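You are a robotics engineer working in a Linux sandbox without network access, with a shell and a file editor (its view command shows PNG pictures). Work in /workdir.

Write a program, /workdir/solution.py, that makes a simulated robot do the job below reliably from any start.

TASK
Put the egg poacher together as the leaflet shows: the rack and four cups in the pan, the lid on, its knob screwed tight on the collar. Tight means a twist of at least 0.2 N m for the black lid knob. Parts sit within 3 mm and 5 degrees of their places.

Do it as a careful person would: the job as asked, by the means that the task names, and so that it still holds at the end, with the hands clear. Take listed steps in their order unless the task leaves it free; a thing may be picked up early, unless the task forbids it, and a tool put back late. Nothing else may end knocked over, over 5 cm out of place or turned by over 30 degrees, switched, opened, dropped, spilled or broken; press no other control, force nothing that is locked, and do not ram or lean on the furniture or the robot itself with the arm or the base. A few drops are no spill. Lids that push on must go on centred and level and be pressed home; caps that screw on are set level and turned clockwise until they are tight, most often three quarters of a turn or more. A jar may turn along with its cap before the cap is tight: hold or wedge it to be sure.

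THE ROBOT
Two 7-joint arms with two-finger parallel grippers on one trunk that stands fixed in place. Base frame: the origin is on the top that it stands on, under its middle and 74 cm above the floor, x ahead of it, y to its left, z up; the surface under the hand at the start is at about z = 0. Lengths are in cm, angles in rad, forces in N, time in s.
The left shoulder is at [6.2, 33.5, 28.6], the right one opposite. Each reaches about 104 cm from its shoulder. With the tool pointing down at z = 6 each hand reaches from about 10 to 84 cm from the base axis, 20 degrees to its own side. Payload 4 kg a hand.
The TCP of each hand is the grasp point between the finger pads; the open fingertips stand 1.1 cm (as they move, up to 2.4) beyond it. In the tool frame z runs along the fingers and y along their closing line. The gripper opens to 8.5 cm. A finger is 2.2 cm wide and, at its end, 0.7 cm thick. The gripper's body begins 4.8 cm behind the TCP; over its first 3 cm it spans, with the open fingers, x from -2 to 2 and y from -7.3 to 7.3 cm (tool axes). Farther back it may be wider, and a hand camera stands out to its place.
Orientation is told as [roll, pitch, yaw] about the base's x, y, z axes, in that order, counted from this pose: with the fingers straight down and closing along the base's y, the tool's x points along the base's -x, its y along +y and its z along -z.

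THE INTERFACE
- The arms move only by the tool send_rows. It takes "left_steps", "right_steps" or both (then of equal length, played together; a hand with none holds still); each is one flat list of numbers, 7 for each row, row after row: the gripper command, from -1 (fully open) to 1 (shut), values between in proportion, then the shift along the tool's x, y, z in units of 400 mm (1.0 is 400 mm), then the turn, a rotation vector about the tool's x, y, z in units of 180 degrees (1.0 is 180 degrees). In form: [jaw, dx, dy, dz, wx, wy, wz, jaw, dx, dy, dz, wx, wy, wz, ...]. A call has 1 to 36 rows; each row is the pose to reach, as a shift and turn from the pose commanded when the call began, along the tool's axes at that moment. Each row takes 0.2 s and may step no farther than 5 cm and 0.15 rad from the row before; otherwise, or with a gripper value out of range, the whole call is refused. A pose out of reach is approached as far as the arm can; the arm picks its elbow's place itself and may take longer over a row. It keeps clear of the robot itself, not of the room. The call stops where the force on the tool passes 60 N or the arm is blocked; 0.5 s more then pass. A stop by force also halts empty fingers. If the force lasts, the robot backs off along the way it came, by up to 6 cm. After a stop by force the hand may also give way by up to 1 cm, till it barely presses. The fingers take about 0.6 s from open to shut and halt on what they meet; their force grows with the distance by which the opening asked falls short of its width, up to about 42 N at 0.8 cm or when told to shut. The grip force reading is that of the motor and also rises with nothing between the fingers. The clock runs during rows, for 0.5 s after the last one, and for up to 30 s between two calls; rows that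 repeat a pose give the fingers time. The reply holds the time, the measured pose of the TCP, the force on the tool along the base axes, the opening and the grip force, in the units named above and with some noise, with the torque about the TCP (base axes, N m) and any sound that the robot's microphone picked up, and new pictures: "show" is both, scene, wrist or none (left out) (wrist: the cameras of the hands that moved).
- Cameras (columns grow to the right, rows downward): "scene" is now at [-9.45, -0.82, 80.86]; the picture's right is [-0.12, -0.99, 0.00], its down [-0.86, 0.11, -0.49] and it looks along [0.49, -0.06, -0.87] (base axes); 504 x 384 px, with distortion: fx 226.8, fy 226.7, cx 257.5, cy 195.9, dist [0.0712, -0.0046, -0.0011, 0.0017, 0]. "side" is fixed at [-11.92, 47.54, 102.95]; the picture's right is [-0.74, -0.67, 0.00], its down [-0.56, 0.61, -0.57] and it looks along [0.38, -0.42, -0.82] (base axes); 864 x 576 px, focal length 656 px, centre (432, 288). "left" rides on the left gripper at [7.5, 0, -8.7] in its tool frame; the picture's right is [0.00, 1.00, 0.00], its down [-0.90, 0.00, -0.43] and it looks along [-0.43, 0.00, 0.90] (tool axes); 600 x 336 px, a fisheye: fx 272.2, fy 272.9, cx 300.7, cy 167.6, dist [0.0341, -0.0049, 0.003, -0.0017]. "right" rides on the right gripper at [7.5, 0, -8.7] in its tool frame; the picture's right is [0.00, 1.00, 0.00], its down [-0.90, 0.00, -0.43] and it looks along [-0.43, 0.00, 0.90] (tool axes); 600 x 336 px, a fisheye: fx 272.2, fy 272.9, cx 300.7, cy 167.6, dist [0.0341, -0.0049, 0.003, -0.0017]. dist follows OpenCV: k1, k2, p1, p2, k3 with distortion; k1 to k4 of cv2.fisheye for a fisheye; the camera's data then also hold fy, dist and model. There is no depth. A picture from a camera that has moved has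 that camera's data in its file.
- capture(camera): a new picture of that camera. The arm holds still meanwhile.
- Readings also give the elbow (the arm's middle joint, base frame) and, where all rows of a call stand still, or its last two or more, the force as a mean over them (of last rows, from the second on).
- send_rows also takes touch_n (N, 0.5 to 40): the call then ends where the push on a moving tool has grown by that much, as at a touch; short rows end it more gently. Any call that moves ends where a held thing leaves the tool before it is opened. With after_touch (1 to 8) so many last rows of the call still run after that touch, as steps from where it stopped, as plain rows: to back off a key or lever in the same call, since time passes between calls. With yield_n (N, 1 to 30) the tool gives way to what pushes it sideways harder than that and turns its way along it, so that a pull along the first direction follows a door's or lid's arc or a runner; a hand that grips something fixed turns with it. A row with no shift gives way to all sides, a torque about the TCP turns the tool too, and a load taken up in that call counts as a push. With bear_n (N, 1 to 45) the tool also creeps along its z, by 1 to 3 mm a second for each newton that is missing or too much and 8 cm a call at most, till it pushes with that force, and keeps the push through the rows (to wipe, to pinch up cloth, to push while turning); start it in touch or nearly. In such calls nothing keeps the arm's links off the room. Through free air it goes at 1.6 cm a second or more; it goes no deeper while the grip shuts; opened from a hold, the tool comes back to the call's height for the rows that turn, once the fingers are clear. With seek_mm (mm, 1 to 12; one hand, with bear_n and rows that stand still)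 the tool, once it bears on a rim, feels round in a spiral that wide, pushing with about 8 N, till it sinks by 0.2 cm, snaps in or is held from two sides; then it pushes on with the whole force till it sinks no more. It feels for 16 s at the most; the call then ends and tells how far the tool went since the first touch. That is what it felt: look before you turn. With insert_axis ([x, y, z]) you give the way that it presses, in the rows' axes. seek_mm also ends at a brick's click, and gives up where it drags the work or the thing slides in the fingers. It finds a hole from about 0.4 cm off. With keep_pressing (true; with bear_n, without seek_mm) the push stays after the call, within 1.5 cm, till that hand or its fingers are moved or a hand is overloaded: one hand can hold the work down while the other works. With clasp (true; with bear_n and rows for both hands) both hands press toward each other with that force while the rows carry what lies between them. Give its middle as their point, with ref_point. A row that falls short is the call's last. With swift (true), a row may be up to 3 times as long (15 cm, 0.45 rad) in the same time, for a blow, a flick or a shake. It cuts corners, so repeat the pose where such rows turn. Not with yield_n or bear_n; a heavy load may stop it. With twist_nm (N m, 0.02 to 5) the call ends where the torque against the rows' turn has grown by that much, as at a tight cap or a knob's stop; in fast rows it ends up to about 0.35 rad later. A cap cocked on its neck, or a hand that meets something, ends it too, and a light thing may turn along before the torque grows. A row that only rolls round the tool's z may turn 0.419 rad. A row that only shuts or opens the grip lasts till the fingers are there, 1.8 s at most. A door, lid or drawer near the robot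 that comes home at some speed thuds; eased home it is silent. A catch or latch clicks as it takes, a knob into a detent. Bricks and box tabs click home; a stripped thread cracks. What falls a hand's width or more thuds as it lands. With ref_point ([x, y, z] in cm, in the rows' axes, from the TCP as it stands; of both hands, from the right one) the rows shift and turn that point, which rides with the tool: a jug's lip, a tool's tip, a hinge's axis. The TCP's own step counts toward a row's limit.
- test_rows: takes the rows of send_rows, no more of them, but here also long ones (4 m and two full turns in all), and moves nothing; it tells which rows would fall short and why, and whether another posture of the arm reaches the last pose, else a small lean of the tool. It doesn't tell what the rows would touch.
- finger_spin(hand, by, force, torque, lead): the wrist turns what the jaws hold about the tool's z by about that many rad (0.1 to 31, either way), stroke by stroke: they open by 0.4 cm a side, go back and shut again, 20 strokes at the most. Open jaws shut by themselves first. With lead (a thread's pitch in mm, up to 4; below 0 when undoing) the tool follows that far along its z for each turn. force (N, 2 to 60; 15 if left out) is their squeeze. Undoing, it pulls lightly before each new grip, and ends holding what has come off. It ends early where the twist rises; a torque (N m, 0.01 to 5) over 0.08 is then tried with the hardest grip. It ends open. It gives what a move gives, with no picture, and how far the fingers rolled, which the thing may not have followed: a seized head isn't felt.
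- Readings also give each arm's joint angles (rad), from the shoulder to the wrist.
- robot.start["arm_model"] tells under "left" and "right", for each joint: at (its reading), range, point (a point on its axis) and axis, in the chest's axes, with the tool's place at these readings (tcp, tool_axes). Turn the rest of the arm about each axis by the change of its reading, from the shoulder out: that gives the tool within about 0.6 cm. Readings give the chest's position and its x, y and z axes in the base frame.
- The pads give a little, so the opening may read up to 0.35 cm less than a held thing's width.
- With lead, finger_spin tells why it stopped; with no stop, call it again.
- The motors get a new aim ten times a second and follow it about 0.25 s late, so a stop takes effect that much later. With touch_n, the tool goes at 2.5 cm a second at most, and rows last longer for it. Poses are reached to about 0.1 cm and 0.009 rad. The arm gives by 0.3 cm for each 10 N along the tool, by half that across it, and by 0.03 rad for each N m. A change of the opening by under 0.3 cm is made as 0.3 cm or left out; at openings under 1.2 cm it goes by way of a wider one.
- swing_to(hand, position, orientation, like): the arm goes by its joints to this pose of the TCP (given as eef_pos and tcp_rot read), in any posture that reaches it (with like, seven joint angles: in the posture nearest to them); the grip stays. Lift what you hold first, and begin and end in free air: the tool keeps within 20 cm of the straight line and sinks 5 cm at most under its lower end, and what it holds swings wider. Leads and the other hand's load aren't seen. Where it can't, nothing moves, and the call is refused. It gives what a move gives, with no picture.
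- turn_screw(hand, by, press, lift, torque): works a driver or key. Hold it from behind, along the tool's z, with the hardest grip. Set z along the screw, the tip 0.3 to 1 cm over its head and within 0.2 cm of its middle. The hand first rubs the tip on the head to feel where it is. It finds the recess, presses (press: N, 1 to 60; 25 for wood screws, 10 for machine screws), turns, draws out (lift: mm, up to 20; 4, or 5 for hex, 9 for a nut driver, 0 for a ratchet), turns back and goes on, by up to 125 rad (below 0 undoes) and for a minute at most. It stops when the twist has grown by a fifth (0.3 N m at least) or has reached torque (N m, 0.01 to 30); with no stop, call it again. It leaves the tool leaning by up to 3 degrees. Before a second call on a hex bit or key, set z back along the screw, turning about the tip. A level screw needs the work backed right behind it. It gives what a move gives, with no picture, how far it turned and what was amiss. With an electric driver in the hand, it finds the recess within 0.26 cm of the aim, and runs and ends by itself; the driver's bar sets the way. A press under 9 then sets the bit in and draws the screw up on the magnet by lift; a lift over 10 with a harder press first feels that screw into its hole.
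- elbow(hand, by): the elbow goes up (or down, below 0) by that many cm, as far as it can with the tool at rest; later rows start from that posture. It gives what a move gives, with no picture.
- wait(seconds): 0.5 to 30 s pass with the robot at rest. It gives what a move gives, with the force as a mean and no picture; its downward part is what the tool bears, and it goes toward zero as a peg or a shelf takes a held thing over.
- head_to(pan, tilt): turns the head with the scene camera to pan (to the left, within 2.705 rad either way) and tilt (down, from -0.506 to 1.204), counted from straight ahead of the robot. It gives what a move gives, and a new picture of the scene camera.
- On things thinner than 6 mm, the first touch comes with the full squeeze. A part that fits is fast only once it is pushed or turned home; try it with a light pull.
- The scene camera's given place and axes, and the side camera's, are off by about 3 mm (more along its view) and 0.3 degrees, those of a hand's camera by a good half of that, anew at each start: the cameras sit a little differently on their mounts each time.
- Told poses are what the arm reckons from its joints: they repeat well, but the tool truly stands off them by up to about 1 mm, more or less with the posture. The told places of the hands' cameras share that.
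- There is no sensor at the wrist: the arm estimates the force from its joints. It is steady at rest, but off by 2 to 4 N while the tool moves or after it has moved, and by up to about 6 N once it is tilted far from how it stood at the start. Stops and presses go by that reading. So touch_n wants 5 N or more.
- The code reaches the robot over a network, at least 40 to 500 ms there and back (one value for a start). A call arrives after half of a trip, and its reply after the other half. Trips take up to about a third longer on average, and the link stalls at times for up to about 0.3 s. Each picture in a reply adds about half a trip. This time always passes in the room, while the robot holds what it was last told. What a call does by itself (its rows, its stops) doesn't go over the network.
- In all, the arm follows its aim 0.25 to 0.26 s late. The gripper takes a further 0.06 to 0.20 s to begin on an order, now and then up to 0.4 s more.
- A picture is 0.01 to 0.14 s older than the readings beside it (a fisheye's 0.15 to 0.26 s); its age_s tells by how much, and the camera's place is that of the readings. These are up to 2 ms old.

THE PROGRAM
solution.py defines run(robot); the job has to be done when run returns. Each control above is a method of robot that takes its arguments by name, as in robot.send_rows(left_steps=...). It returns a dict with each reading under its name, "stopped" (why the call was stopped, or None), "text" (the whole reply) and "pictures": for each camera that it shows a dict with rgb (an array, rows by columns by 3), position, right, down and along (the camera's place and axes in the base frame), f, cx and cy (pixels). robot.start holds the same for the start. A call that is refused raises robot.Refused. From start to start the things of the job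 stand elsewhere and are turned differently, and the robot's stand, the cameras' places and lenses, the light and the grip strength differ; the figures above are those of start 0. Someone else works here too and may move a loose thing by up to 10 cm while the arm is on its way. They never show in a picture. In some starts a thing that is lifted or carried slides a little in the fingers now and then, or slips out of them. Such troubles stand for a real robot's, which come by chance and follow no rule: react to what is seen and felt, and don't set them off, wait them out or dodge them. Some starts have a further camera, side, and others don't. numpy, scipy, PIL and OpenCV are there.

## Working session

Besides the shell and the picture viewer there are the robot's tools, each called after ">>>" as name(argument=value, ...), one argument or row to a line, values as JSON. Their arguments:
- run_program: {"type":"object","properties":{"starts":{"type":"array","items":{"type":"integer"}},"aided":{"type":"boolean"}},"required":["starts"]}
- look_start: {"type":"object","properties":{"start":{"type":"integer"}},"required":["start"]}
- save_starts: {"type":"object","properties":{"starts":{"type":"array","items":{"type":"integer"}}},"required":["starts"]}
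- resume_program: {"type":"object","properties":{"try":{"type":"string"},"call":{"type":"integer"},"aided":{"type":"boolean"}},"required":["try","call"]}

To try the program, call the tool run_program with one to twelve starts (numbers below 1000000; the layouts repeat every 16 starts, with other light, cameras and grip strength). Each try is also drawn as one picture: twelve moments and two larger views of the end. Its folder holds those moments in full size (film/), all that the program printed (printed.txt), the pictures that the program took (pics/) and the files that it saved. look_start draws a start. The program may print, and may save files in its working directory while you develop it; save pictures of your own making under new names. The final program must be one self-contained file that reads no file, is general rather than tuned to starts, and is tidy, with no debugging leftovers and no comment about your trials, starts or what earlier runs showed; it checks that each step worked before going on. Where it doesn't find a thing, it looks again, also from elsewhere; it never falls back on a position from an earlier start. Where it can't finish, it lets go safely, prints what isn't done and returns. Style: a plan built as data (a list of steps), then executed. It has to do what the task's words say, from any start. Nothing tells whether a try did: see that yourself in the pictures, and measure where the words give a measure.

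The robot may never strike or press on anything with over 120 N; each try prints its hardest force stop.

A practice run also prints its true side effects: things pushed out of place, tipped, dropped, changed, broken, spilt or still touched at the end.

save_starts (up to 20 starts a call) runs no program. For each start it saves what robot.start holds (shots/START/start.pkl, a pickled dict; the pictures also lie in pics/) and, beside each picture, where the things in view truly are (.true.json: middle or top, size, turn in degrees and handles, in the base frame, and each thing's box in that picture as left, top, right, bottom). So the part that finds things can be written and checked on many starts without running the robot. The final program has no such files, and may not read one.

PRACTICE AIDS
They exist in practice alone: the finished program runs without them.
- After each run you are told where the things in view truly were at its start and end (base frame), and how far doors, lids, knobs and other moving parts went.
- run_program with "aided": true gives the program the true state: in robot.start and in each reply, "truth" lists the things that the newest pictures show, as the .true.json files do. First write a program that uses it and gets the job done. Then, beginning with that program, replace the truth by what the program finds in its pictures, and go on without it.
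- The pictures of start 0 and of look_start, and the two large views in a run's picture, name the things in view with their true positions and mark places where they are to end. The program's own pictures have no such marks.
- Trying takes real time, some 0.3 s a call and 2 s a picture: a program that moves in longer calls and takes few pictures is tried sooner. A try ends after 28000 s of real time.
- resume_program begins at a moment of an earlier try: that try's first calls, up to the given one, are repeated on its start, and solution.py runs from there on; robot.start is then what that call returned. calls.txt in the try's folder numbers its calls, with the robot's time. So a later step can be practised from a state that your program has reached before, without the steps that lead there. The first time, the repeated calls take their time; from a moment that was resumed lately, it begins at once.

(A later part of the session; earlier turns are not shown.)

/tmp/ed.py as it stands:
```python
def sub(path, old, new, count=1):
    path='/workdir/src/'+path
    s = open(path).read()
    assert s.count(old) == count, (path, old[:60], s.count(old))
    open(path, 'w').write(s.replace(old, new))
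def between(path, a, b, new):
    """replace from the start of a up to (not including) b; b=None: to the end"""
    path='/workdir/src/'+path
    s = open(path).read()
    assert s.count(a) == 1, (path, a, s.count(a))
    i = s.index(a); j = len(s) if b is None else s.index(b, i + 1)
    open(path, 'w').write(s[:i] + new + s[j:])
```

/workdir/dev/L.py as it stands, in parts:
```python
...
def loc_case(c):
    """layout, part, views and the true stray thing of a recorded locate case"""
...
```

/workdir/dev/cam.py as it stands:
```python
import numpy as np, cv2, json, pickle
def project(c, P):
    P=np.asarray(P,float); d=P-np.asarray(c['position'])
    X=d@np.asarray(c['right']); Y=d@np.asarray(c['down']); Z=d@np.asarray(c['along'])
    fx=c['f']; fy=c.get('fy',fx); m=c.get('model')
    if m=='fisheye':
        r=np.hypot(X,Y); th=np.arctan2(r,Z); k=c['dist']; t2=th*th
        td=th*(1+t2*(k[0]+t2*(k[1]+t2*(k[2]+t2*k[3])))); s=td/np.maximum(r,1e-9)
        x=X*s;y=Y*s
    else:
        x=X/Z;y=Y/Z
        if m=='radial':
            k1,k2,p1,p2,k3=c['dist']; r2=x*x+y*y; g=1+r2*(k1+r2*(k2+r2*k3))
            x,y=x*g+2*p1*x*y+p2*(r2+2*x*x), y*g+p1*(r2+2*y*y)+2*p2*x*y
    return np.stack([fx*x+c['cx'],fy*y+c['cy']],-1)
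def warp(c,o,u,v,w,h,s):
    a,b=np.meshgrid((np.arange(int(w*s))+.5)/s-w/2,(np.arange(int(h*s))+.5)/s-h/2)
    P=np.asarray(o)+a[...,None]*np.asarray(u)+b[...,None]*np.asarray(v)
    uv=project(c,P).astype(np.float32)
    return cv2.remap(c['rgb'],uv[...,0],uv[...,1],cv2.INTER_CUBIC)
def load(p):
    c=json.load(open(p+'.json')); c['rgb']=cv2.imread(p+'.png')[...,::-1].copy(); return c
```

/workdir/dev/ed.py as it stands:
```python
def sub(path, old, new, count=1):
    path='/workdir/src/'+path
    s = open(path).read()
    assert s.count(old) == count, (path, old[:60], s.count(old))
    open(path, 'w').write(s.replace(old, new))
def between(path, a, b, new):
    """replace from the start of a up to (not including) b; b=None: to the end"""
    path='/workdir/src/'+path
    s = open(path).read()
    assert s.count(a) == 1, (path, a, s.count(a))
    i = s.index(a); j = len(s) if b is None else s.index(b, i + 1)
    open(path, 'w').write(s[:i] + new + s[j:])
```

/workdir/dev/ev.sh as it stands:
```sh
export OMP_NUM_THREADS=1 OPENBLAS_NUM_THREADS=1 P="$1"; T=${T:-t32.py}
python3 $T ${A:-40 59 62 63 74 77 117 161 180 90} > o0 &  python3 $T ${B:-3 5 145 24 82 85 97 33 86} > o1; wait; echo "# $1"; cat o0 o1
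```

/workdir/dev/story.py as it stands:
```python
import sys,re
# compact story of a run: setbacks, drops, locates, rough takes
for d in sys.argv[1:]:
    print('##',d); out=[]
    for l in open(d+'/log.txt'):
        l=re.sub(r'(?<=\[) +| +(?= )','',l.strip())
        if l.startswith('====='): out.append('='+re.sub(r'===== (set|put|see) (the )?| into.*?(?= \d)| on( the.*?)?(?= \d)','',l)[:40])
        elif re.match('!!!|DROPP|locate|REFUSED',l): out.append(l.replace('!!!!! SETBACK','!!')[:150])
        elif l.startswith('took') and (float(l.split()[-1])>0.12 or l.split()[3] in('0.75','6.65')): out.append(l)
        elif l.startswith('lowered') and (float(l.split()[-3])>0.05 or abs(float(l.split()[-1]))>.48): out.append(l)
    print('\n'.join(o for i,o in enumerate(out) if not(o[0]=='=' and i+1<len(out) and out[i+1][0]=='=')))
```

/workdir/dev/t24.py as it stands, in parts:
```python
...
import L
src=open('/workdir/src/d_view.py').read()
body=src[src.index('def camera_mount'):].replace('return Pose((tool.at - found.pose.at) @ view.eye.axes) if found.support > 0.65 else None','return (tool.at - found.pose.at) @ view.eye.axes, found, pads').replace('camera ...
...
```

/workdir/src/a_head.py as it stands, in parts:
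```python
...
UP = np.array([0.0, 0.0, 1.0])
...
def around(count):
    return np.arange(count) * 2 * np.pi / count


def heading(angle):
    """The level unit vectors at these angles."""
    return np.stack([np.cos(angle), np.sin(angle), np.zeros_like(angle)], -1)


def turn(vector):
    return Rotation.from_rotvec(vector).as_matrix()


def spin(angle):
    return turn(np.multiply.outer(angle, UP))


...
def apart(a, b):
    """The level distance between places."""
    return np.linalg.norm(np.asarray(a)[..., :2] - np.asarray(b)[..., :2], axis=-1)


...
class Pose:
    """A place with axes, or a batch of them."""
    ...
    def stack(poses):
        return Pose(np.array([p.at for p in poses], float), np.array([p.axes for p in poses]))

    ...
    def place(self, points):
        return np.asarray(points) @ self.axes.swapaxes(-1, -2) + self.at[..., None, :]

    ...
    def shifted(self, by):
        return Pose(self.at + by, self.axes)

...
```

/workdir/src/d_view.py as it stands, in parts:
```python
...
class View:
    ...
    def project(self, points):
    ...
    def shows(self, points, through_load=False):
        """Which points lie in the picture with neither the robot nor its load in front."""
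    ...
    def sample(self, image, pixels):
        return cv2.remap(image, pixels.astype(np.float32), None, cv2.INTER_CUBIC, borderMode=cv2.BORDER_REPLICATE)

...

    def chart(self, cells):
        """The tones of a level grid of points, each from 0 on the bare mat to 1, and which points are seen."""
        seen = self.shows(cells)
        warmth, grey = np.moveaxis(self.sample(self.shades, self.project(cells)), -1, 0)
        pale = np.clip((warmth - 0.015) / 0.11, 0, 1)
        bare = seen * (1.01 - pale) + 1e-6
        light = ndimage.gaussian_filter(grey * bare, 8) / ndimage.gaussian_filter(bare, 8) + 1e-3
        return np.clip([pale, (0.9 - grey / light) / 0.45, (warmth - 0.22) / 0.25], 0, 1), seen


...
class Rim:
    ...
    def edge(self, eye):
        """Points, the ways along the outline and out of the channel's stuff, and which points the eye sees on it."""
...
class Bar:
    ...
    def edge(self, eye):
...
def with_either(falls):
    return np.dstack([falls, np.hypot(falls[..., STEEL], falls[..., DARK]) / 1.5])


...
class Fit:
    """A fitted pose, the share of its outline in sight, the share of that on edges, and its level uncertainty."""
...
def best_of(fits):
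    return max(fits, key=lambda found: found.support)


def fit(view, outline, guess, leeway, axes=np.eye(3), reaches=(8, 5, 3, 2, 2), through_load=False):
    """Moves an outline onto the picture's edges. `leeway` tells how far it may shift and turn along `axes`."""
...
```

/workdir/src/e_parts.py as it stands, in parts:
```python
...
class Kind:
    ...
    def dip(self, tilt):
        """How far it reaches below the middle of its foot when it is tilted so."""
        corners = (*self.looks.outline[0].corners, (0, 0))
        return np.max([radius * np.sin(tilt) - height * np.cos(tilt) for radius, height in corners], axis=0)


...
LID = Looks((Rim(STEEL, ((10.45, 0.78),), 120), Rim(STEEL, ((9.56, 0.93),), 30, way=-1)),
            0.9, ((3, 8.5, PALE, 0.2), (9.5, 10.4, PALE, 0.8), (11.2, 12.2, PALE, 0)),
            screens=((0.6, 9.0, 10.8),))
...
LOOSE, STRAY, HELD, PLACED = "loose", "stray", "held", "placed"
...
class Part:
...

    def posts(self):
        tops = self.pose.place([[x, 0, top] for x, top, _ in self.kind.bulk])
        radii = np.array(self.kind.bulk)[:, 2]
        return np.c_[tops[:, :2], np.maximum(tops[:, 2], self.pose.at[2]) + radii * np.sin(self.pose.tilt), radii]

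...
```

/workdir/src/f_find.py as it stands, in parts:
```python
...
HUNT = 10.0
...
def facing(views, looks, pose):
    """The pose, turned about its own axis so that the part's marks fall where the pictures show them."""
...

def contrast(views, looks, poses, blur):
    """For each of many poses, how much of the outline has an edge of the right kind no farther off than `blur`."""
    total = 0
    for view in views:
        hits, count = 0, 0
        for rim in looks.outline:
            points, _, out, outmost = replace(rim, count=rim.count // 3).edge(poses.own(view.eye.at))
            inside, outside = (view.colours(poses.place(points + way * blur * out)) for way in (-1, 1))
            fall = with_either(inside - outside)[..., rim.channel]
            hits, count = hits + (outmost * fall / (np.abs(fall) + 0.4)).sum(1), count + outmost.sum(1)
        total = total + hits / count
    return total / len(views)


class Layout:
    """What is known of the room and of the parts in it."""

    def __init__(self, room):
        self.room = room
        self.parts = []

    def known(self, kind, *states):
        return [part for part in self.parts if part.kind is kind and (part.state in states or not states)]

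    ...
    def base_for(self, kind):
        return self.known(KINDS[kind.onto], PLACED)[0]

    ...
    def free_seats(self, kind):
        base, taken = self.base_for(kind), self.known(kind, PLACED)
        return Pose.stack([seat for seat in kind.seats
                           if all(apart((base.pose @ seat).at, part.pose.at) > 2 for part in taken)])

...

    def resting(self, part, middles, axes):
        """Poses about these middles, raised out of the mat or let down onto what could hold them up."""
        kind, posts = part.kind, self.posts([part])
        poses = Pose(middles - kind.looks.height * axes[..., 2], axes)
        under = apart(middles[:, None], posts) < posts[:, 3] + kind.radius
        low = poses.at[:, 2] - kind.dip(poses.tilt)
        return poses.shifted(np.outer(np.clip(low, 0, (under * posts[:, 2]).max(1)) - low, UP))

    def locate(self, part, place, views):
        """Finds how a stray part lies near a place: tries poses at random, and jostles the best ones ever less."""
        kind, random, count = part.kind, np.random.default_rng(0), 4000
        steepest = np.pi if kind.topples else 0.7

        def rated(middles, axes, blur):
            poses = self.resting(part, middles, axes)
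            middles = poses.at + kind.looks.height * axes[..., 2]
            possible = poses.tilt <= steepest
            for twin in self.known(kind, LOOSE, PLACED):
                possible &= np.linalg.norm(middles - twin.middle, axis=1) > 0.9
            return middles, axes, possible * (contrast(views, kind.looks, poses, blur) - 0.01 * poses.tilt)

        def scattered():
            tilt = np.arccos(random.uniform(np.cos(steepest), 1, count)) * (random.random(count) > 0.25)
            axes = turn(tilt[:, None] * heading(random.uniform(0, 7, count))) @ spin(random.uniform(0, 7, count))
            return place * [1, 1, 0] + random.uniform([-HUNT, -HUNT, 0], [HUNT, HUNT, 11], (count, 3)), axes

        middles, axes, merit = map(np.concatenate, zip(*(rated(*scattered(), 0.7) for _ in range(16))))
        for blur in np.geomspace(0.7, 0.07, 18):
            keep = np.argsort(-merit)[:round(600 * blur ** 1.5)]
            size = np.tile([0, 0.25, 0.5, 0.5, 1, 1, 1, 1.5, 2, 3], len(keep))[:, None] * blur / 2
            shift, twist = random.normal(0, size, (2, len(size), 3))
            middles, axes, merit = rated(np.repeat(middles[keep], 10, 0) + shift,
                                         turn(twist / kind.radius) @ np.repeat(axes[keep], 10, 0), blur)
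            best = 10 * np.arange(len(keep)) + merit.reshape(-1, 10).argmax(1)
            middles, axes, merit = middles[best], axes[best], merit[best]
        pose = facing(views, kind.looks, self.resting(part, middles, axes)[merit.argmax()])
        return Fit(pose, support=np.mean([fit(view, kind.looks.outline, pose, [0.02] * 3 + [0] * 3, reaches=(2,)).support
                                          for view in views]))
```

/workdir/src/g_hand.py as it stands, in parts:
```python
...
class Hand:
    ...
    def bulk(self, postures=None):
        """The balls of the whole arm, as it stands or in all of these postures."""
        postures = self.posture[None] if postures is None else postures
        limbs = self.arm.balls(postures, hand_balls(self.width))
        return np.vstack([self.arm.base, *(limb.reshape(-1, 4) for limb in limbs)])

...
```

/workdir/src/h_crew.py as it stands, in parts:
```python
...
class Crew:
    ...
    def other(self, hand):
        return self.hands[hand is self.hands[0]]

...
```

```bash
cd /workdir/dev && python3 - <<'EOF'
from ed import *
between('f_find.py','def contrast(views','class Layout:','')
between('f_find.py','    def resting(self, part',None,'''    def resting(self, part, middles, axes):
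        """Poses about these middles, raised out of what lies beneath or let down onto what could hold them up."""
        kind, posts, base = part.kind, self.posts([part]), self.base_for(part.kind)
        poses = Pose(middles - kind.looks.height * axes[..., 2], axes)
        within = apart(middles, base.pose.at) < base.kind.radius - kind.radius
        floor = within * (base.pose.at[2] + min(kind.seats[0].at[2], base.kind.bulk[0][1]) - 0.5)
        under = apart(middles[:, None], posts) < posts[:, 3] + kind.radius
        low = poses.at[:, 2] - kind.dip(poses.tilt)
        return poses.shifted(np.outer(np.clip(low, floor, (under * posts[:, 2]).max(1)) - low, UP))


class Quest:
    """The search for a stray part in some close views. Edges that may be those of its look-alikes count for less."""

    def __init__(self, layout, part, views, seed):
        self.layout, self.part, self.kind, self.views = layout, part, part.kind, views
        self.random = np.random.default_rng(seed)
        self.steepest = np.pi if self.kind.topples else 0.7
        alike = [other for other in layout.parts
                 if other.state in (LOOSE, PLACED) and abs(other.kind.radius / self.kind.radius - 1) < 0.1]
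        self.distances = [view.distance_from([other.contour(view) for other in alike]) for view in views]

    def contrast(self, poses, rims, blur, discount):
        """For each of many poses, how much of these rims has an edge of the right kind no farther off than `blur`."""
        total = 0
        for view, distance in zip(self.views, self.distances):
            hits, count = 0, 0
            for rim in rims:
                points, _, out, outmost = replace(rim, count=rim.count // 3).edge(poses.own(view.eye.at))
                inside, outside = (view.project(poses.place(points + way * out)) for way in (-min(blur, 0.45), blur))
                fall = with_either(view.sample(view.channels, inside) - view.sample(view.channels, outside))
                merit = np.maximum(fall[..., rim.channel], 0.3 * fall[..., rim.channel])
                merit /= np.abs(fall[..., rim.channel]) + 0.35
                claimed = view.sample(distance, (inside + outside) / 2) < apart(inside, outside) / 2 + 2.5
                hits, count = hits + (outmost * merit * (1 - discount * claimed)).sum(1), count + outmost.sum(1)
            total = total + hits / count
        return total / len(self.views)

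    def search(self, centre, span, batches, rims, blurs, discount):
        """Tries poses at random about a centre and jostles the best ones ever less. Gives a batch of one."""
        kind, random, count = self.kind, self.random, 4000

        def rated(middles, axes, blur):
            poses = self.layout.resting(self.part, middles, axes)
            middles, possible = poses.at + kind.looks.height * axes[..., 2], poses.tilt <= self.steepest
            for twin in self.layout.known(kind, LOOSE, PLACED):
                possible &= np.linalg.norm(middles - twin.middle, axis=1) > 0.9
            return middles, axes, possible * (self.contrast(poses, rims, blur, discount) - 0.01 * poses.tilt)

        def scattered():
            tilt = np.arccos(random.uniform(np.cos(self.steepest), 1, count)) * (random.random(count) > 0.25)
            axes = turn(tilt[:, None] * heading(random.uniform(0, 7, count))) @ spin(random.uniform(0, 7, count))
            return centre + span * random.uniform(-1, 1, (count, 3)), axes

        middles, axes, merit = map(np.concatenate, zip(*(rated(*scattered(), blurs[0]) for _ in range(batches))))
        for blur, kept in zip(np.geomspace(*blurs, 15), np.geomspace(30 * batches, 4, 15).astype(int)):
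            keep, brood = np.argsort(-merit)[:kept], max(10, 600 // kept)
            size = np.tile(1.5 * blur * np.linspace(0, 1, brood) ** 1.5, kept)[:, None]
            shift, twist = random.normal(0, size, (2, len(size), 3))
            middles, axes, merit = rated(np.repeat(middles[keep], brood, 0) + shift,
                                         turn(twist / kind.radius) @ np.repeat(axes[keep], brood, 0), blur)
            best = brood * np.arange(kept) + merit.reshape(kept, brood).argmax(1)
            middles, axes, merit = middles[best], axes[best], merit[best]
        return self.layout.resting(self.part, middles, axes)[[merit.argmax()]]

    def refined(self, rough):
        """The best fit close to a rough pose."""
        looks = self.kind.looks
        poses = self.search(rough.place([looks.height * UP])[0], 1.3, 4, looks.outline, (0.3, 0.08), 0.0)
        own, whole = (self.contrast(poses, looks.outline, 0.15, discount)[0] for discount in (0.75, 0.0))
        pose = facing(self.views, looks, poses[0])
        fits = [fit(view, looks.outline, pose, [0.02, 0.02, 0.02, 0, 0, 0], reaches=(2,)) for view in self.views]
        return Fit(pose, support=np.mean([found.support for found in fits]) * np.sqrt(np.clip(own / whole, 0, 1)))

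    def near(self, place):
        """The best fit round about this place, or on the free seat next to it."""
        kind = self.kind
        rough = self.search(np.array([*place[:2], 6]), np.array([HUNT, HUNT, 6]), 18, kind.looks.outline[:1],
                            (0.7, 0.2), 0.75)[0]
        seats = self.layout.base_for(kind).pose @ self.layout.free_seats(kind)
        seat = seats[apart(seats.at, place).argmin()]
        return best_of(map(self.refined, [rough, rough, rough, *[seat] * int(apart(seat.at, place) < HUNT)]))
''')
sub('e_parts.py','''    def posts(self):
        tops''','''    def contour(self, view):
        """The polygon that the part fills in a picture, or None if it is out of sight."""
        points = self.pose.place(self.kind.looks.outline[0].edge(self.pose.own(view.eye.at))[0])
        return cv2.convexHull(view.project(points).round().astype(np.int32)) if view.shows(points).any() else None

    def posts(self):
        tops''')
sub('d_view.py','''    def chart(self, cells):''','''    def distance_from(self, contours):
        """How many pixels each pixel lies from the nearest of these polygons."""
        drawn = cv2.polylines(np.ones(self.size, np.uint8), [line for line in contours if line is not None], True, 0)
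        return np.minimum(cv2.distanceTransform(drawn, cv2.DIST_L2, 3), 1e3)

    def chart(self, cells):''')
EOF
cat > t35.py <<'EOF'
from L import *
import os
C=pickle.load(open('loc16.pkl','rb'))
for i in map(int,sys.argv[1:]):
    lay,part,views,t=loc_case(C[i]); t0=time.time()
    f=Quest(lay,part,views,int(os.environ.get('P') or 0)).near(C[i]['place']); mid=f.pose.place([part.kind.top/2*UP])[0]
    d=np.linalg.norm(mid-t['centre']) if t else 99
    print(i,part.kind.name,'OK  ' if d<.5 and abs(np.degrees(f.pose.tilt)-t['tilt'])<7 else 'BAD ' if t and apart(t['centre'],C[i]['place'])<11 else 'none','sup %.2f d %.2f tilt %.0f/%s yaw %.0f/%s'%(f.support,d,np.degrees(f.pose.tilt),t and t['tilt'],np.degrees(f.pose.yaw),t and t['yaw']),'%.0fs'%(time.time()-t0),flush=True)
EOF
export T=t35.py A="40 59 62 63 74 180 35 3 4 6 145 146 147 24 30 32 33" B="77 117 90 64 65 41 184 85 0 2 152 153 194 97 161 103 104"; sh ev.sh 0
```

```text
# 0
40 cup OK   sup 0.63 d 0.18 tilt 35/35 yaw 26/28.0 17s
59 cup OK   sup 0.62 d 0.18 tilt 62/62 yaw -42/-13.0 17s
62 cup BAD  sup 0.50 d 0.91 tilt 37/30 yaw 142/-104.0 18s
63 cup BAD  sup 0.54 d 0.55 tilt 24/34 yaw -70/-104.0 17s
74 cup BAD  sup 0.48 d 0.82 tilt 36/35 yaw 106/-103.0 17s
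180 cup OK   sup 0.80 d 0.20 tilt 40/39 yaw -37/-39.0 16s
35 cup OK   sup 0.84 d 0.22 tilt 131/134 yaw -61/-77.0 16s
3 lid BAD  sup 0.38 d 10.53 tilt 0/24 yaw 179/-61.0 10s
4 lid BAD  sup 0.34 d 10.42 tilt 0/24 yaw 159/-61.0 10s
6 lid none sup 0.19 d 28.84 tilt 30/23 yaw 9/-58.0 9s
145 collar OK   sup 0.64 d 0.14 tilt 0/0 yaw -179/-33.0 5s
146 collar none sup 0.41 d 5.94 tilt 2/0 yaw 85/-33.0 4s
147 collar none sup 0.57 d 37.38 tilt 40/0 yaw 38/-33.0 4s
24 rack OK   sup 0.84 d 0.09 tilt 0/0 yaw -91/-90.0 11s
30 knob OK   sup 1.00 d 0.17 tilt 178/180 yaw 154/41.0 10s
32 knob OK   sup 0.96 d 0.06 tilt 67/68 yaw -106/98.0 10s
33 knob OK   sup 0.98 d 0.16 tilt 5/5 yaw 114/76.0 12s
77 cup OK   sup 0.67 d 0.12 tilt 30/30 yaw -140/-137.0 17s
117 cup OK   sup 0.66 d 0.14 tilt 36/36 yaw 22/22.0 17s
90 cup OK   sup 0.69 d 0.15 tilt 46/45 yaw 41/75.0 17s
64 cup BAD  sup 0.51 d 0.47 tilt 24/34 yaw -100/-104.0 17s
65 cup BAD  sup 0.48 d 0.47 tilt 23/34 yaw -97/-104.0 16s
41 cup OK   sup 0.60 d 0.08 tilt 37/36 yaw -47/26.0 16s
184 cup OK   sup 0.65 d 0.24 tilt 60/63 yaw -167/-168.0 16s
85 collar OK   sup 0.87 d 0.09 tilt 5/5 yaw -149/83.0 5s
0 cup OK   sup 0.89 d 0.12 tilt 1/0 yaw 119/118.0 17s
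2 cup OK   sup 0.89 d 0.07 tilt 9/8 yaw 29/29.0 13s
152 knob OK   sup 1.00 d 0.12 tilt 177/180 yaw 80/84.0 10s
153 knob OK   sup 1.00 d 0.09 tilt 94/96 yaw 91/-128.0 10s
194 knob OK   sup 0.93 d 0.11 tilt 68/68 yaw 84/90.0 12s
97 collar BAD  sup 0.45 d 7.29 tilt 9/5 yaw 129/-51.0 5s
161 cup OK   sup 0.79 d 0.18 tilt 51/50 yaw -40/-40.0 16s
103 knob none sup 0.61 d 30.59 tilt 125/96 yaw 78/116.0 12s
104 knob OK   sup 1.00 d 0.04 tilt 96/96 yaw 111/116.0 11s
```

```bash
cd /workdir/dev && python3 - <<'EOF'
from ed import *
sub('f_find.py',"np.sqrt(np.clip(own / whole, 0, 1))","np.clip(own / whole, 0, 1)")
EOF
cat > t36.py <<'EOF'
from L import *
C=pickle.load(open('loc16.pkl','rb'))
lay,part,views,t=loc_case(C[3]); q=Quest(lay,part,views,0)
ax=turn(np.radians(24)*heading(around(36)))
P=Pose(np.array(t['centre'])-3.25*ax[...,2],ax); m=q.contrast(P,LID.outline,.3,.75); true=q.refined(P[m.argmax()]); print(true.support,true.pose.at)
rng=np.random.default_rng(0); n=4000
tilt=np.arccos(rng.uniform(np.cos(.7),1,n)); axes=turn(tilt[:,None]*heading(rng.uniform(0,7,n)))
R=lay.resting(part,np.array([*C[3]['place'][:2],6])+rng.uniform(-1,1,(n,3))*[10,10,6],axes)
for rims in (LID.outline[:1],LID.outline):
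  for b in (1,.7,.5,.3):
    near=lambda s:Pose(true.pose.at+rng.normal(0,s,(300,3)),turn(rng.normal(0,s/10,(300,3)))@true.pose.axes)
    print(len(rims),b,q.contrast(Pose.stack([true.pose]),rims,b,.75),[np.percentile(q.contrast(near(s),rims,b,.75),[50,90]) for s in(.3,.6)],np.percentile(q.contrast(R,rims,b,.75),[50,90,99,99.9]))
cv2.imwrite('../m0.png',np.vstack([np.asarray(v.camera['rgb'])[...,::-1] for v in views]))
EOF
python3 t36.py
```

```text
0.5165389461987389 [ 46.8  -11.29   4.33]
1 1 [0.22] [array([0.21, 0.24]), array([0.15, 0.22])] [0.11 0.16 0.2  0.23]
1 0.7 [0.23] [array([0.21, 0.26]), array([0.14, 0.22])] [0.1  0.15 0.19 0.22]
1 0.5 [0.24] [array([0.21, 0.26]), array([0.13, 0.22])] [0.1  0.14 0.18 0.21]
1 0.3 [0.27] [array([0.19, 0.25]), array([0.12, 0.21])] [0.08 0.12 0.15 0.19]
2 1 [0.23] [array([0.22, 0.24]), array([0.16, 0.23])] [0.11 0.15 0.19 0.22]
2 0.7 [0.23] [array([0.21, 0.26]), array([0.17, 0.24])] [0.1  0.14 0.18 0.21]
2 0.5 [0.24] [array([0.21, 0.26]), array([0.15, 0.23])] [0.09 0.13 0.17 0.2 ]
2 0.3 [0.27] [array([0.19, 0.26]), array([0.14, 0.21])] [0.08 0.11 0.14 0.18]
```

View /workdir/m0.png

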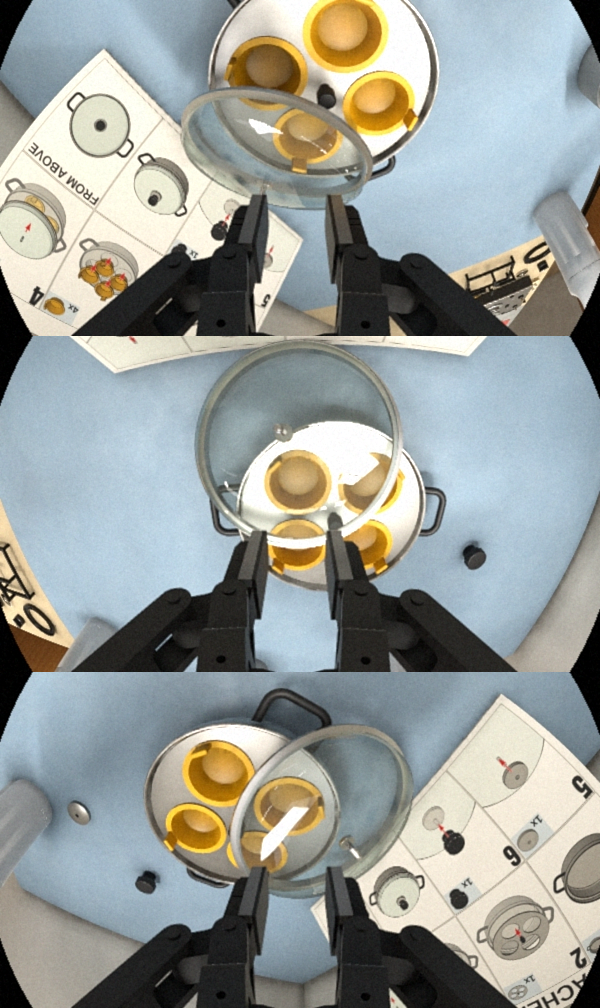

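```bash
cd /workdir/dev && python3 - <<'EOF'
from ed import *
sub('f_find.py',"replace(rim, count=rim.count // 3)","replace(rim, count=24)")
sub('f_find.py',"def contrast(self, poses, rims, blur, discount):","def contrast(self, poses, blur, discount):")
sub('f_find.py',"how much of these rims has","how much of the outline has")
sub('f_find.py',"for rim in rims:","for rim in self.kind.looks.outline:")
sub('f_find.py',"batches, rims, blurs","batches, blurs")
sub('f_find.py',"self.contrast(poses, rims, blur, discount)","self.contrast(poses, blur, discount)")
sub('f_find.py',"1.3, 4, looks.outline, (0.3","1.3, 4, (0.3")
sub('f_find.py',"self.contrast(poses, looks.outline, 0.15","self.contrast(poses, 0.15")
sub('f_find.py',"""        kind = self.kind
        rough = self.search(np.array([*place[:2], 6]), np.array([HUNT, HUNT, 6]), 18, kind.looks.outline[:1],
                            (0.7, 0.2), 0.75)[0]
        seats = self.layout.base_for(kind).pose @ self.layout.free_seats(kind)
""","""        rough = self.search(np.array([*place[:2], 6]), np.array([HUNT, HUNT, 6]), 16, (0.7, 0.2), 0.75)[0]
        seats = self.layout.base_for(self.kind).pose @ self.layout.free_seats(self.kind)
""")
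sub('f_find.py',"[rough, rough, rough, *","[rough, rough, *")
EOF
export T=t35.py A="3 4 145 146 147 24 40 90" B="85 97 82 87 98 117"; sh ev.sh 0;  export A="3 3 4 145 85" B="3 97 115 138"; sh ev.sh 1; export A="3 4" B="85 97"; sh ev.sh 2; sh ev.sh 3
```

```text
# 0
3 lid BAD  sup 0.38 d 1.39 tilt 18/24 yaw -163/-61.0 10s
4 lid BAD  sup 0.36 d 1.73 tilt 16/24 yaw 140/-61.0 9s
145 collar BAD  sup 0.65 d 0.23 tilt 8/0 yaw 169/-33.0 10s
146 collar none sup 0.35 d 9.59 tilt 39/0 yaw 9/-33.0 11s
147 collar none sup 0.56 d 37.25 tilt 40/0 yaw -58/-33.0 11s
24 rack OK   sup 0.87 d 0.08 tilt 0/0 yaw 91/-90.0 32s
40 cup OK   sup 0.53 d 0.18 tilt 35/35 yaw 25/28.0 25s
90 cup OK   sup 0.61 d 0.15 tilt 46/45 yaw 76/75.0 22s
85 collar OK   sup 0.88 d 0.09 tilt 4/5 yaw 103/83.0 9s
97 collar OK   sup 0.87 d 0.08 tilt 4/5 yaw 46/-51.0 9s
82 rack OK   sup 0.89 d 0.03 tilt 0/0 yaw -44/-135.0 31s
87 rack OK   sup 0.88 d 0.06 tilt 0/0 yaw 166/75.0 31s
98 rack OK   sup 0.74 d 0.10 tilt 1/0 yaw 15/-75.0 34s
117 cup OK   sup 0.56 d 0.17 tilt 37/36 yaw 20/22.0 22s
# 1
3 lid BAD  sup 0.40 d 1.38 tilt 18/24 yaw 32/-61.0 13s
3 lid BAD  sup 0.40 d 1.38 tilt 18/24 yaw 32/-61.0 14s
4 lid BAD  sup 0.37 d 1.81 tilt 15/24 yaw 110/-61.0 15s
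145 collar BAD  sup 0.63 d 0.21 tilt 7/0 yaw 95/-33.0 12s
85 collar OK   sup 0.88 d 0.10 tilt 4/5 yaw -62/83.0 12s
3 lid BAD  sup 0.40 d 1.38 tilt 18/24 yaw 32/-61.0 15s
97 collar OK   sup 0.88 d 0.08 tilt 4/5 yaw -133/-51.0 13s
115 rack OK   sup 0.84 d 0.11 tilt 0/0 yaw 16/-165.0 34s
138 rack OK   sup 0.78 d 0.10 tilt 0/0 yaw 133/42.0 32s
# 2
3 lid BAD  sup 0.36 d 1.40 tilt 17/24 yaw -163/-61.0 11s
4 lid BAD  sup 0.36 d 1.73 tilt 16/24 yaw -146/-61.0 13s
85 collar OK   sup 0.88 d 0.08 tilt 4/5 yaw -32/83.0 15s
97 collar OK   sup 0.88 d 0.08 tilt 4/5 yaw 16/-51.0 15s
# 3
3 lid BAD  sup 0.39 d 1.38 tilt 18/24 yaw 166/-61.0 15s
4 lid BAD  sup 0.28 d 1.71 tilt 17/24 yaw -146/-61.0 15s
85 collar OK   sup 0.88 d 0.09 tilt 4/5 yaw 118/83.0 14s
97 collar OK   sup 0.88 d 0.08 tilt 4/5 yaw 31/-51.0 12s
```

```bash
cd /workdir/dev && python3 - <<'EOF'
from ed import *
sub('f_find.py',"replace(rim, count=24)","replace(rim, count=round(2.6 * np.sqrt(rim.count)))")
EOF
export T=t35.py A="3 4 145" B="85 97 82"; sh ev.sh 0; export A="3 4" B="85 97"; sh ev.sh 1; sh ev.sh 2; sh ev.sh 3
```

```text
# 0
3 lid OK   sup 0.48 d 0.22 tilt 24/24 yaw 80/-61.0 13s
4 lid BAD  sup 0.24 d 7.11 tilt 40/24 yaw -147/-61.0 12s
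145 collar OK   sup 0.64 d 0.15 tilt 1/0 yaw -96/-33.0 10s
85 collar OK   sup 0.88 d 0.10 tilt 4/5 yaw 168/83.0 9s
97 collar OK   sup 0.88 d 0.09 tilt 4/5 yaw 41/-51.0 9s
82 rack OK   sup 0.90 d 0.04 tilt 0/0 yaw 136/-135.0 24s
# 1
3 lid OK   sup 0.54 d 0.12 tilt 25/24 yaw 29/-61.0 12s
4 lid BAD  sup 0.18 d 7.74 tilt 23/24 yaw -81/-61.0 11s
85 collar OK   sup 0.88 d 0.10 tilt 4/5 yaw 28/83.0 9s
97 collar OK   sup 0.87 d 0.09 tilt 4/5 yaw 39/-51.0 8s
# 2
3 lid OK   sup 0.49 d 0.22 tilt 24/24 yaw 26/-61.0 12s
4 lid BAD  sup 0.22 d 7.00 tilt 20/24 yaw -21/-61.0 12s
85 collar OK   sup 0.88 d 0.10 tilt 4/5 yaw 7/83.0 9s
97 collar OK   sup 0.87 d 0.08 tilt 4/5 yaw -55/-51.0 7s
# 3
3 lid OK   sup 0.51 d 0.22 tilt 25/24 yaw -3/-61.0 12s
4 lid BAD  sup 0.31 d 2.38 tilt 10/24 yaw 134/-61.0 11s
85 collar OK   sup 0.88 d 0.10 tilt 5/5 yaw 168/83.0 8s
97 collar OK   sup 0.88 d 0.09 tilt 3/5 yaw 62/-51.0 7s
```

```bash
cd /workdir/runs && grep -n -B14 -A6 "fell short" 016_start18/log.txt | cut -c1-250 | head -60; echo; grep -n -B8 "did not close on the cup" 016_start18/log.txt | head -12 | cut -c1-250
```

```text
55-76 164.3 send_ r 1  [30.87, 30.28, 16.07] [0.004, -0.003, -1.746] w 2.21 0.1 F [-0.4, 0.6, 0.6] Mz 0.03  
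56-77 165.8 send_ r 3  [30.87, 30.26, 9.58] [-0.003, 0.004, -1.737] w 2.21 0.0 F [-1.2, 0.4, 1.9] Mz 0.03  
57-    track cup true [27.9 30.8  0. ] belief-true [0.05 0.02 0.  ] yaw -0.9 tilt 0.0 / 0 moved [0.18 0.04 0.  ] fits (0.87 0.96 0.02)
58-80 168.9 send_ r 1  [31.04, 30.28, 8.53] [-0.005, -0.004, -1.747] w 2.21 0.0 F [-0.5, -0.8, 0.1] Mz 0.08  
59-81 170.9 send_ r 6 {'touch_n': 8.0} [31.07, 30.27, 5.56] [0.005, 0.004, -1.747] w 2.21 0.1 F [-0.5, -0.2, 0.4] Mz 0.04  
60-82 172.2 send_ r 1  [31.08, 30.27, 5.59] [0.003, 0.003, -1.739] w 0.44 22.0 F [-0.6, -0.5, 1.0] Mz 0.18  
61-83 173.7 send_ r 3  [31.04, 30.24, 7.59] [0.005, 0.003, -1.739] w 0.44 21.7 F [-1.3, -0.6, 0.3] Mz 0.11  
62-    took cup grip 0.45 reads 0.44 21.7 lean 0.01 tilt 0.00
63-    gauge cup true [27.9 30.8  2. ] belief-true [ 0.11  0.03 -0.01] yaw 0.1 tilt 0.1 / 0 moved [0.08 0.04 0.  ] fits (0.67 0.95 0.02)
64-86 177.3 send_ r 3  [31.1, 30.27, 16.08] [0.003, 0.002, -1.739] w 0.44 21.9 F [-0.2, 0.1, 0.2] Mz 0.13  
65-87 182.1 swing r 0.01  [20.62, 23.14, 18.99] [-0.256, -0.779, -2.864] w 0.44 22.2 F [-1.2, -0.3, -1.3] Mz 0.06  
66-88 186.7 swing r 0.0  [9.82, 17.79, 21.84] [1.597, -0.288, 1.128] w 0.44 21.4 F [-1.6, 0.0, -3.5] Mz 0.13  
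67-89 190.5 swing r 0.02  [33.04, 15.01, 18.01] [3.126, 1.389, 1.557] w 0.44 21.9 F [1.5, 1.4, -1.9] Mz 0.36  
68-90 192.0 send_ r 4  [32.76, 15.01, 15.0] [3.086, 1.377, 1.525] w 0.44 21.2 F [0.6, 0.3, -2.2] Mz 0.18 stopped in row 3 (right hand): the arm was blocked (hand on something outside); the comman 
69:!!!!! SETBACK the right hand fell short (stopped in row 3 (right hand): the arm was blocked (hand on something outside); the commanded pose is now the measured one)
70-91 193.3 send_ r 2  [32.75, 14.93, 20.1] [3.084, 1.379, 1.523] w 0.44 21.9 F [1.0, 0.0, -1.5] Mz 0.26  
71-92 198.9 swing r 0.01  [18.49, 5.41, 20.72] [0.981, -0.157, 1.077] w 0.44 21.4 F [-1.4, -0.6, -2.3] Mz -0.04  
72-93 203.5 swing r 0.03  [34.36, -15.96, 16.76] [0.005, 0.003, 2.407] w 0.44 21.6 F [0.1, -0.1, 1.2] Mz 0.13  
73-94 205.0 send_ r 2  [34.29, -15.97, 13.66] [0.005, 0.002, 2.407] w 0.44 21.4 F [0.1, 0.8, 0.6] Mz 0.14  
74-    gauge cup true [ 36.5 -13.8   8.1] belief-true [ 0.13  0.13 -0.03] yaw -0.3 tilt 0.1 / 3 moved [ 0.23  0.04 -0.  ] fits (0.68 0.90 0.02)
75-    track pan true [39.9 -9.7  0. ] belief-true [ 0.23 -0.01  0.  ] yaw 0.5 tilt 0.0 / 0 moved [0.1  0.06 0.  ] fits (0.68 0.95 0.02)

35-    track cup true [27.2 31.2  0. ] belief-true [ 0.17 -0.07  0.  ] yaw -35.9 tilt 0.0 / 0 moved [ 0.55 -0.31  0.  ] fits (1.00 1.00 0.02)
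36-52 98.9 swing r 0.03  [29.29, 28.67, 16.06] [0.002, 0.002, -2.5] w 2.96 0.0 F [-1.9, -2.1, 0.2] Mz 0.2  
37-53 100.2 send_ r 1  [29.29, 28.66, 16.03] [0.002, 0.002, -2.491] w 2.16 0.0 F [-2.4, -1.1, 0.5] Mz 0.11  
38-54 101.7 send_ r 3  [29.26, 28.6, 9.65] [-0.003, -0.005, -2.499] w 2.16 0.1 F [-0.2, -1.4, 2.0] Mz 0.07  
39-    track cup true [27.2 31.2  0. ] belief-true [0.11 0.04 0.  ] yaw -35.9 tilt 0.0 / 0 moved [-0.06  0.11  0.  ] fits (0.87 1.00 0.03)
40-57 104.8 send_ r 1  [29.21, 28.78, 8.51] [-0.002, 0.005, -2.491] w 2.16 0.0 F [-0.3, -0.1, 1.1] Mz 0.0  
41-58 107.0 send_ r 6 {'touch_n': 8.0} [29.17, 28.62, 5.55] [0.003, -0.002, -2.49] w 2.16 0.1 F [-0.4, 0.1, 0.3] Mz 0.16  
42-59 108.5 send_ r 1  [29.17, 28.71, 5.54] [0.003, 0.0, -2.49] w 0.0 19.9 F [0.2, -0.3, -0.9] Mz 0.15  
43:!!!!! SETBACK the fingers did not close on the cup
--
306-431 1087.4 swing r 0.02  [58.67, -42.31, 16.64] [0.002, -0.3, 1.047] w 8.53 0.0 F [-0.4, 0.0, -0.6] Mz 0.16  
307-434 1099.0 swing r 0.01  [47.83, -27.31, 20.57] [-0.096, -0.019, 2.344] w 8.53 0.0 F [-0.6, 0.4, -1.2] Mz 0.03  
```

```bash
cd /workdir/runs && python3 ../dev/story.py 016_start19 | tail -22 | cut -c1-170; grep -n -A14 "sits askew" 016_start19/log.txt | cut -c1-220 | head -50; python3 ../dev/story.py 016_start26 016_start25 | cut -c1-170 | head -70
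```

```text
locate cup near [41.26 -12.04 6.53] support 0.63 mid [35. -20.25 4.4 ] tilt/yaw [161. 11.] true ([35.0, -20.2, 4.4], 0, -129.0)
!! the fingers met something above the cup
locate cup near [35.3 -20.93 6.58] support 0.77 mid [42.69 -18.61 6.99] tilt/yaw [31. -139.] true ([42.6, -18.6, 6.9], 30, -137.0)
locate cup near [38.32 -16.04 0. ] support 0.83 mid [42.64 -18.56 6.93] tilt/yaw [30. -136.] true ([42.6, -18.6, 6.9], 30, -137.0)
took cup grip 0.75 reads 0.81 32.9 lean 0.27 tilt 0.52
lowered [24. 3. 0.] tilt 0.00 short 1.58
locate cup near [24.03 3.01 1.59] support 0.94 mid [22.85 3.33 2.34] tilt/yaw [1. -60.] true ([22.8, 3.3, 2.3], 0, -60.0)
=that all four cups sit in the rack 1709.
!! the cup sits askew
locate cup near [42.51 -19.76 2.11] support 0.95 mid [42.65 -19.16 4.55] tilt/yaw [0. -45.] true ([42.6, -19.2, 4.4], 0, -41.0)
!! the pan is not where it was
!! the pan is not where it was
!! the pan is not where it was
!! the pan is not where it was
!! the pan is not where it was
!! the pan is not where it was
!! the pan is not where it was
!! the pan is not where it was
!! the pan is not where it was
!! the pan is not where it was
!! the pan is not where it was
====== let go and take the hands away 200
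491:!!!!! SETBACK the cup sits askew
492-    confirm cup true [ 42.6 -19.2   2.1] belief-true [-0.09 -0.56  0.01] yaw -1.8 tilt 0.0 / 0 moved [0. 0. 0.] fits (1.00 0.67 0.09)
493-709 1717.5 swing l 0.03  [41.74, -21.04, 21.9] [0.002, 0.0, 1.046] w 1.27 0.2 F [0.6, 1.4, -0.8] Mz 0.07  
494-712 1723.9 swing l 0.02  [30.32, 32.84, 67.36] [0.002, 0.643, -3.138] w 1.27 0.1 F [-0.9, -0.6, 0.0] Mz 0.06  
495-713 1727.5 swing r 0.03  [49.23, -19.74, 20.67] [-0.001, -0.298, -3.14] w 1.96 0.1 F [1.6, -0.6, 0.3] Mz 0.01  
496-716 1734.6 swing r 0.05  [39.13, -13.97, 20.66] [0.002, -0.299, -1.046] w 1.96 0.1 F [2.3, -0.4, -1.9] Mz -0.05  
497-    track pan true [ 38.4 -16.    0. ] belief-true [0.07 0.05 0.  ] yaw 1.0 tilt 0.0 / 0 moved [0.02 0.05 0.  ] fits (0.79 0.53 0.03)
498-    locate cup near [ 42.51 -19.76   2.11] support 0.95 mid [ 42.65 -19.16   4.55] tilt/yaw [  0. -45.] true ([42.6, -19.2, 4.4], 0, -41.0)
499-719 1753.0 swing r 0.02  [44.88, -21.37, 17.46] [-0.001, -0.007, -2.353] w 1.96 0.1 F [-0.2, 1.1, -0.6] Mz 0.01  
500-720 1754.6 send_ r 1  [44.87, -21.35, 17.47] [0.0, -0.007, -2.351] w 2.27 0.0 F [-0.2, 1.1, -0.6] Mz 0.02  
501-721 1755.9 send_ r 2  [44.93, -21.34, 11.74] [-0.007, -0.01, -2.351] w 2.27 0.1 F [-0.5, -0.9, -2.0] Mz 0.08  
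502-722 1757.0 send_ r 1  [44.97, -21.43, 10.77] [-0.005, -0.007, -2.342] w 2.27 0.0 F [0.8, -0.9, -0.1] Mz 0.08  
503-723 1758.9 send_ r 5 {'touch_n': 8.0} [44.94, -21.33, 8.34] [-0.005, -0.007, -2.351] w 2.27 0.2 F [-1.2, 0.3, -1.0] Mz 0.1  
504-724 1760.5 send_ r 1  [44.9, -21.37, 8.36] [-0.005, -0.009, -2.351] w 0.44 29.5 F [-0.1, -1.0, 1.0] Mz 0.1  
505-725 1762.0 send_ r 3  [44.91, -21.33, 10.42] [-0.005, -0.005, -2.352] w 0.44 29.6 F [1.0, -1.0, -1.5] Mz 0.08  
## 016_start26
=rack 39.8
DROPPING rack over [37.68 -5.43 10.45]
!! the rack slipped out of the fingers
locate rack near [37.68 -5.43 0. ] support 0.93 mid [37.64 -5.36 7. ] tilt/yaw [1. 166.] true ([37.7, -5.3, 7.0], 0, -105.0)
!! the rack slipped out of the fingers
locate rack near [42.07 26.99 0. ] support 0.98 mid [42. 27. 1.4] tilt/yaw [0. 28.] true ([42.1, 27.1, 1.4], 0, -60.0)
!! the pan is not where it was
!! the rack has been moved
=cup 1 319.3
!! swing_to was refused: it found no way there; nothing moved
REFUSED swing_to swing_to was refused: it found no way there; nothing moved
=cup 2 372.9
lowered [39.05 -7.01 2.1 ] tilt 0.00 short 2.50
!! the cup came to rest +2.5 cm off its seat's height
lowered [39.03 -7.02 2.1 ] tilt 0.00 short 2.42
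!! the cup came to rest +2.4 cm off its seat's height
lowered [39.05 -7.01 2.1 ] tilt 0.00 short 2.36
!! the cup came to rest +2.4 cm off its seat's height
=cup 3 503.0
!! the cup slipped out of the fingers
locate cup near [37.61 15.8 0. ] support 0.88 mid [38.93 23.46 2.35] tilt/yaw [1. 79.] true ([39.0, 23.5, 2.3], 0, 69.0)
=cup 4 598.2
DROPPING cup over [29.38 -10.11 11.21]
!! the cup slipped out of the fingers
locate cup near [29.36 -10.12 0. ] support 0.69 mid [39.13 -7.11 4.3 ] tilt/yaw [158. -158.] true ([39.2, -7.0, 4.4], 0, 45.0)
locate cup near [35.25 -10.65 0. ] support 0.82 mid [31.22 -13.93 6.15] tilt/yaw [55. -20.] true ([31.3, -13.9, 6.1], 54, -19.0)
took cup grip 0.75 reads 1.0 25.0 lean 0.66 tilt 0.96
lowered [39. 15. 0.] tilt 0.00 short 1.82
locate cup near [39.03 15. 1.82] support 0.94 mid [37.91 13.64 2.34] tilt/yaw [1. 73.] true ([37.9, 13.7, 2.3], 0, 72.0)
=knob 935.7
!! swing_to was refused: it found no way there; nothing moved
REFUSED swing_to swing_to was refused: it found no way there; nothing moved
lowered [35.32 -10.73 10.6 ] tilt 0.00 short 0.93
====== let go and take the hands away 988
## 016_start25
=rack 42.1
DROPPING rack over [38.22 -1.99 10.49]
!! the rack slipped out of the fingers
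locate rack near [38.22 -2. 0. ] support 0.82 mid [38.02 -2.39 7. ] tilt/yaw [1. -137.] true ([38.0, -2.5, 7.0], 0, 42.0)
locate rack near [38.6 -7.54 0. ] support 0.84 mid [37.99 -2.34 7.03] tilt/yaw [1. -47.] true ([38.0, -2.5, 7.0], 0, 42.0)
=cup 1 238.8
!! swing_to was refused: it found no way there; nothing moved
REFUSED swing_to swing_to was refused: it found no way there; nothing moved
=cup 2 291.7
DROPPING cup over [44.73 -6.63 11.16]
!! the cup slipped out of the fingers
locate cup near [44.71 -6.72 0. ] support 0.82 mid [45.37 -6.03 7.15] tilt/yaw [2. 26.] true ([45.4, -6.1, 7.0], 0, 28.0)
locate cup near [38.42 -7.46 0. ] support 0.81 mid [45.35 -6.05 7.09] tilt/yaw [1. 28.] true ([45.4, -6.1, 7.0], 0, 28.0)
took cup grip 6.65 reads 6.6 34.6 lean 0.02 tilt 0.03
=cup 3 491.8
!! the cup has been moved
=cup 4 569.4
took cup grip 0.75 reads 0.88 40.1 lean 0.29 tilt 0.00
lowered [36. 18. 0.] tilt 0.00 short 1.44
locate cup near [35.99 18.06 1.47] support 0.93 mid [37.43 18.06 2.4 ] tilt/yaw [3. -173.] true ([37.4, 18.0, 2.3], 0, -170.0)
DROPPING cup over [32.79 -5.87 11.22]
!! the cup slipped out of the fingers
locate cup near [32.79 -5.84 0. ] support 0.69 mid [34.09 -4.46 5.88] tilt/yaw [48. 129.] true ([34.1, -4.6, 5.6], 46, 131.0)
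locate cup near [38.46 -7.75 0. ] support 0.51 mid [35.09 -11.66 4.44] tilt/yaw [158. 86.] true ([35.2, -11.9, 4.4], 0, -130.0)
took cup grip 0.75 reads 0.65 38.2 lean 0.54 tilt 0.84
=collar 929.6
!! the collar sits askew
locate collar near [38.47 -7.62 9.3 ] support 0.44 mid [42.69 -12.75 6.48] tilt/yaw [38. -105.] true ([38.4, -7.7, 9.8], 0, -33.0)
locate collar near [55.5 6. 0. ] support 0.30 mid [43.86 -0.25 6.02] tilt/yaw [37. 176.] true ([38.4, -7.7, 9.8], 0, -33.0)
locate collar near [67. 7.5 0. ] support 0.44 mid [72.14 5.94 1.22] tilt/yaw [40. 62.] true ([38.4, -7.7, 9.8], 0, -33.0)
locate collar near [6. 36.5 0. ] support 0.17 mid [2.77 37.77 1.23] tilt/yaw [40. -44.] true ([38.4, -7.7, 9.8], 0, -33.0)
!! the collar is nowhere to be seen
locate collar near [38.47 -7.62 9.3 ] support 0.78 mid [38.33 -7.56 9.65] tilt/yaw [3. 46.] true ([38.4, -7.7, 9.8], 0, -33.0)
locate collar near [55.5 6. 0. ] support 0.43 mid [44.38 -1.14 4.92] tilt/yaw [36. 70.] true ([38.4, -7.7, 9.8], 0, -33.0)
```

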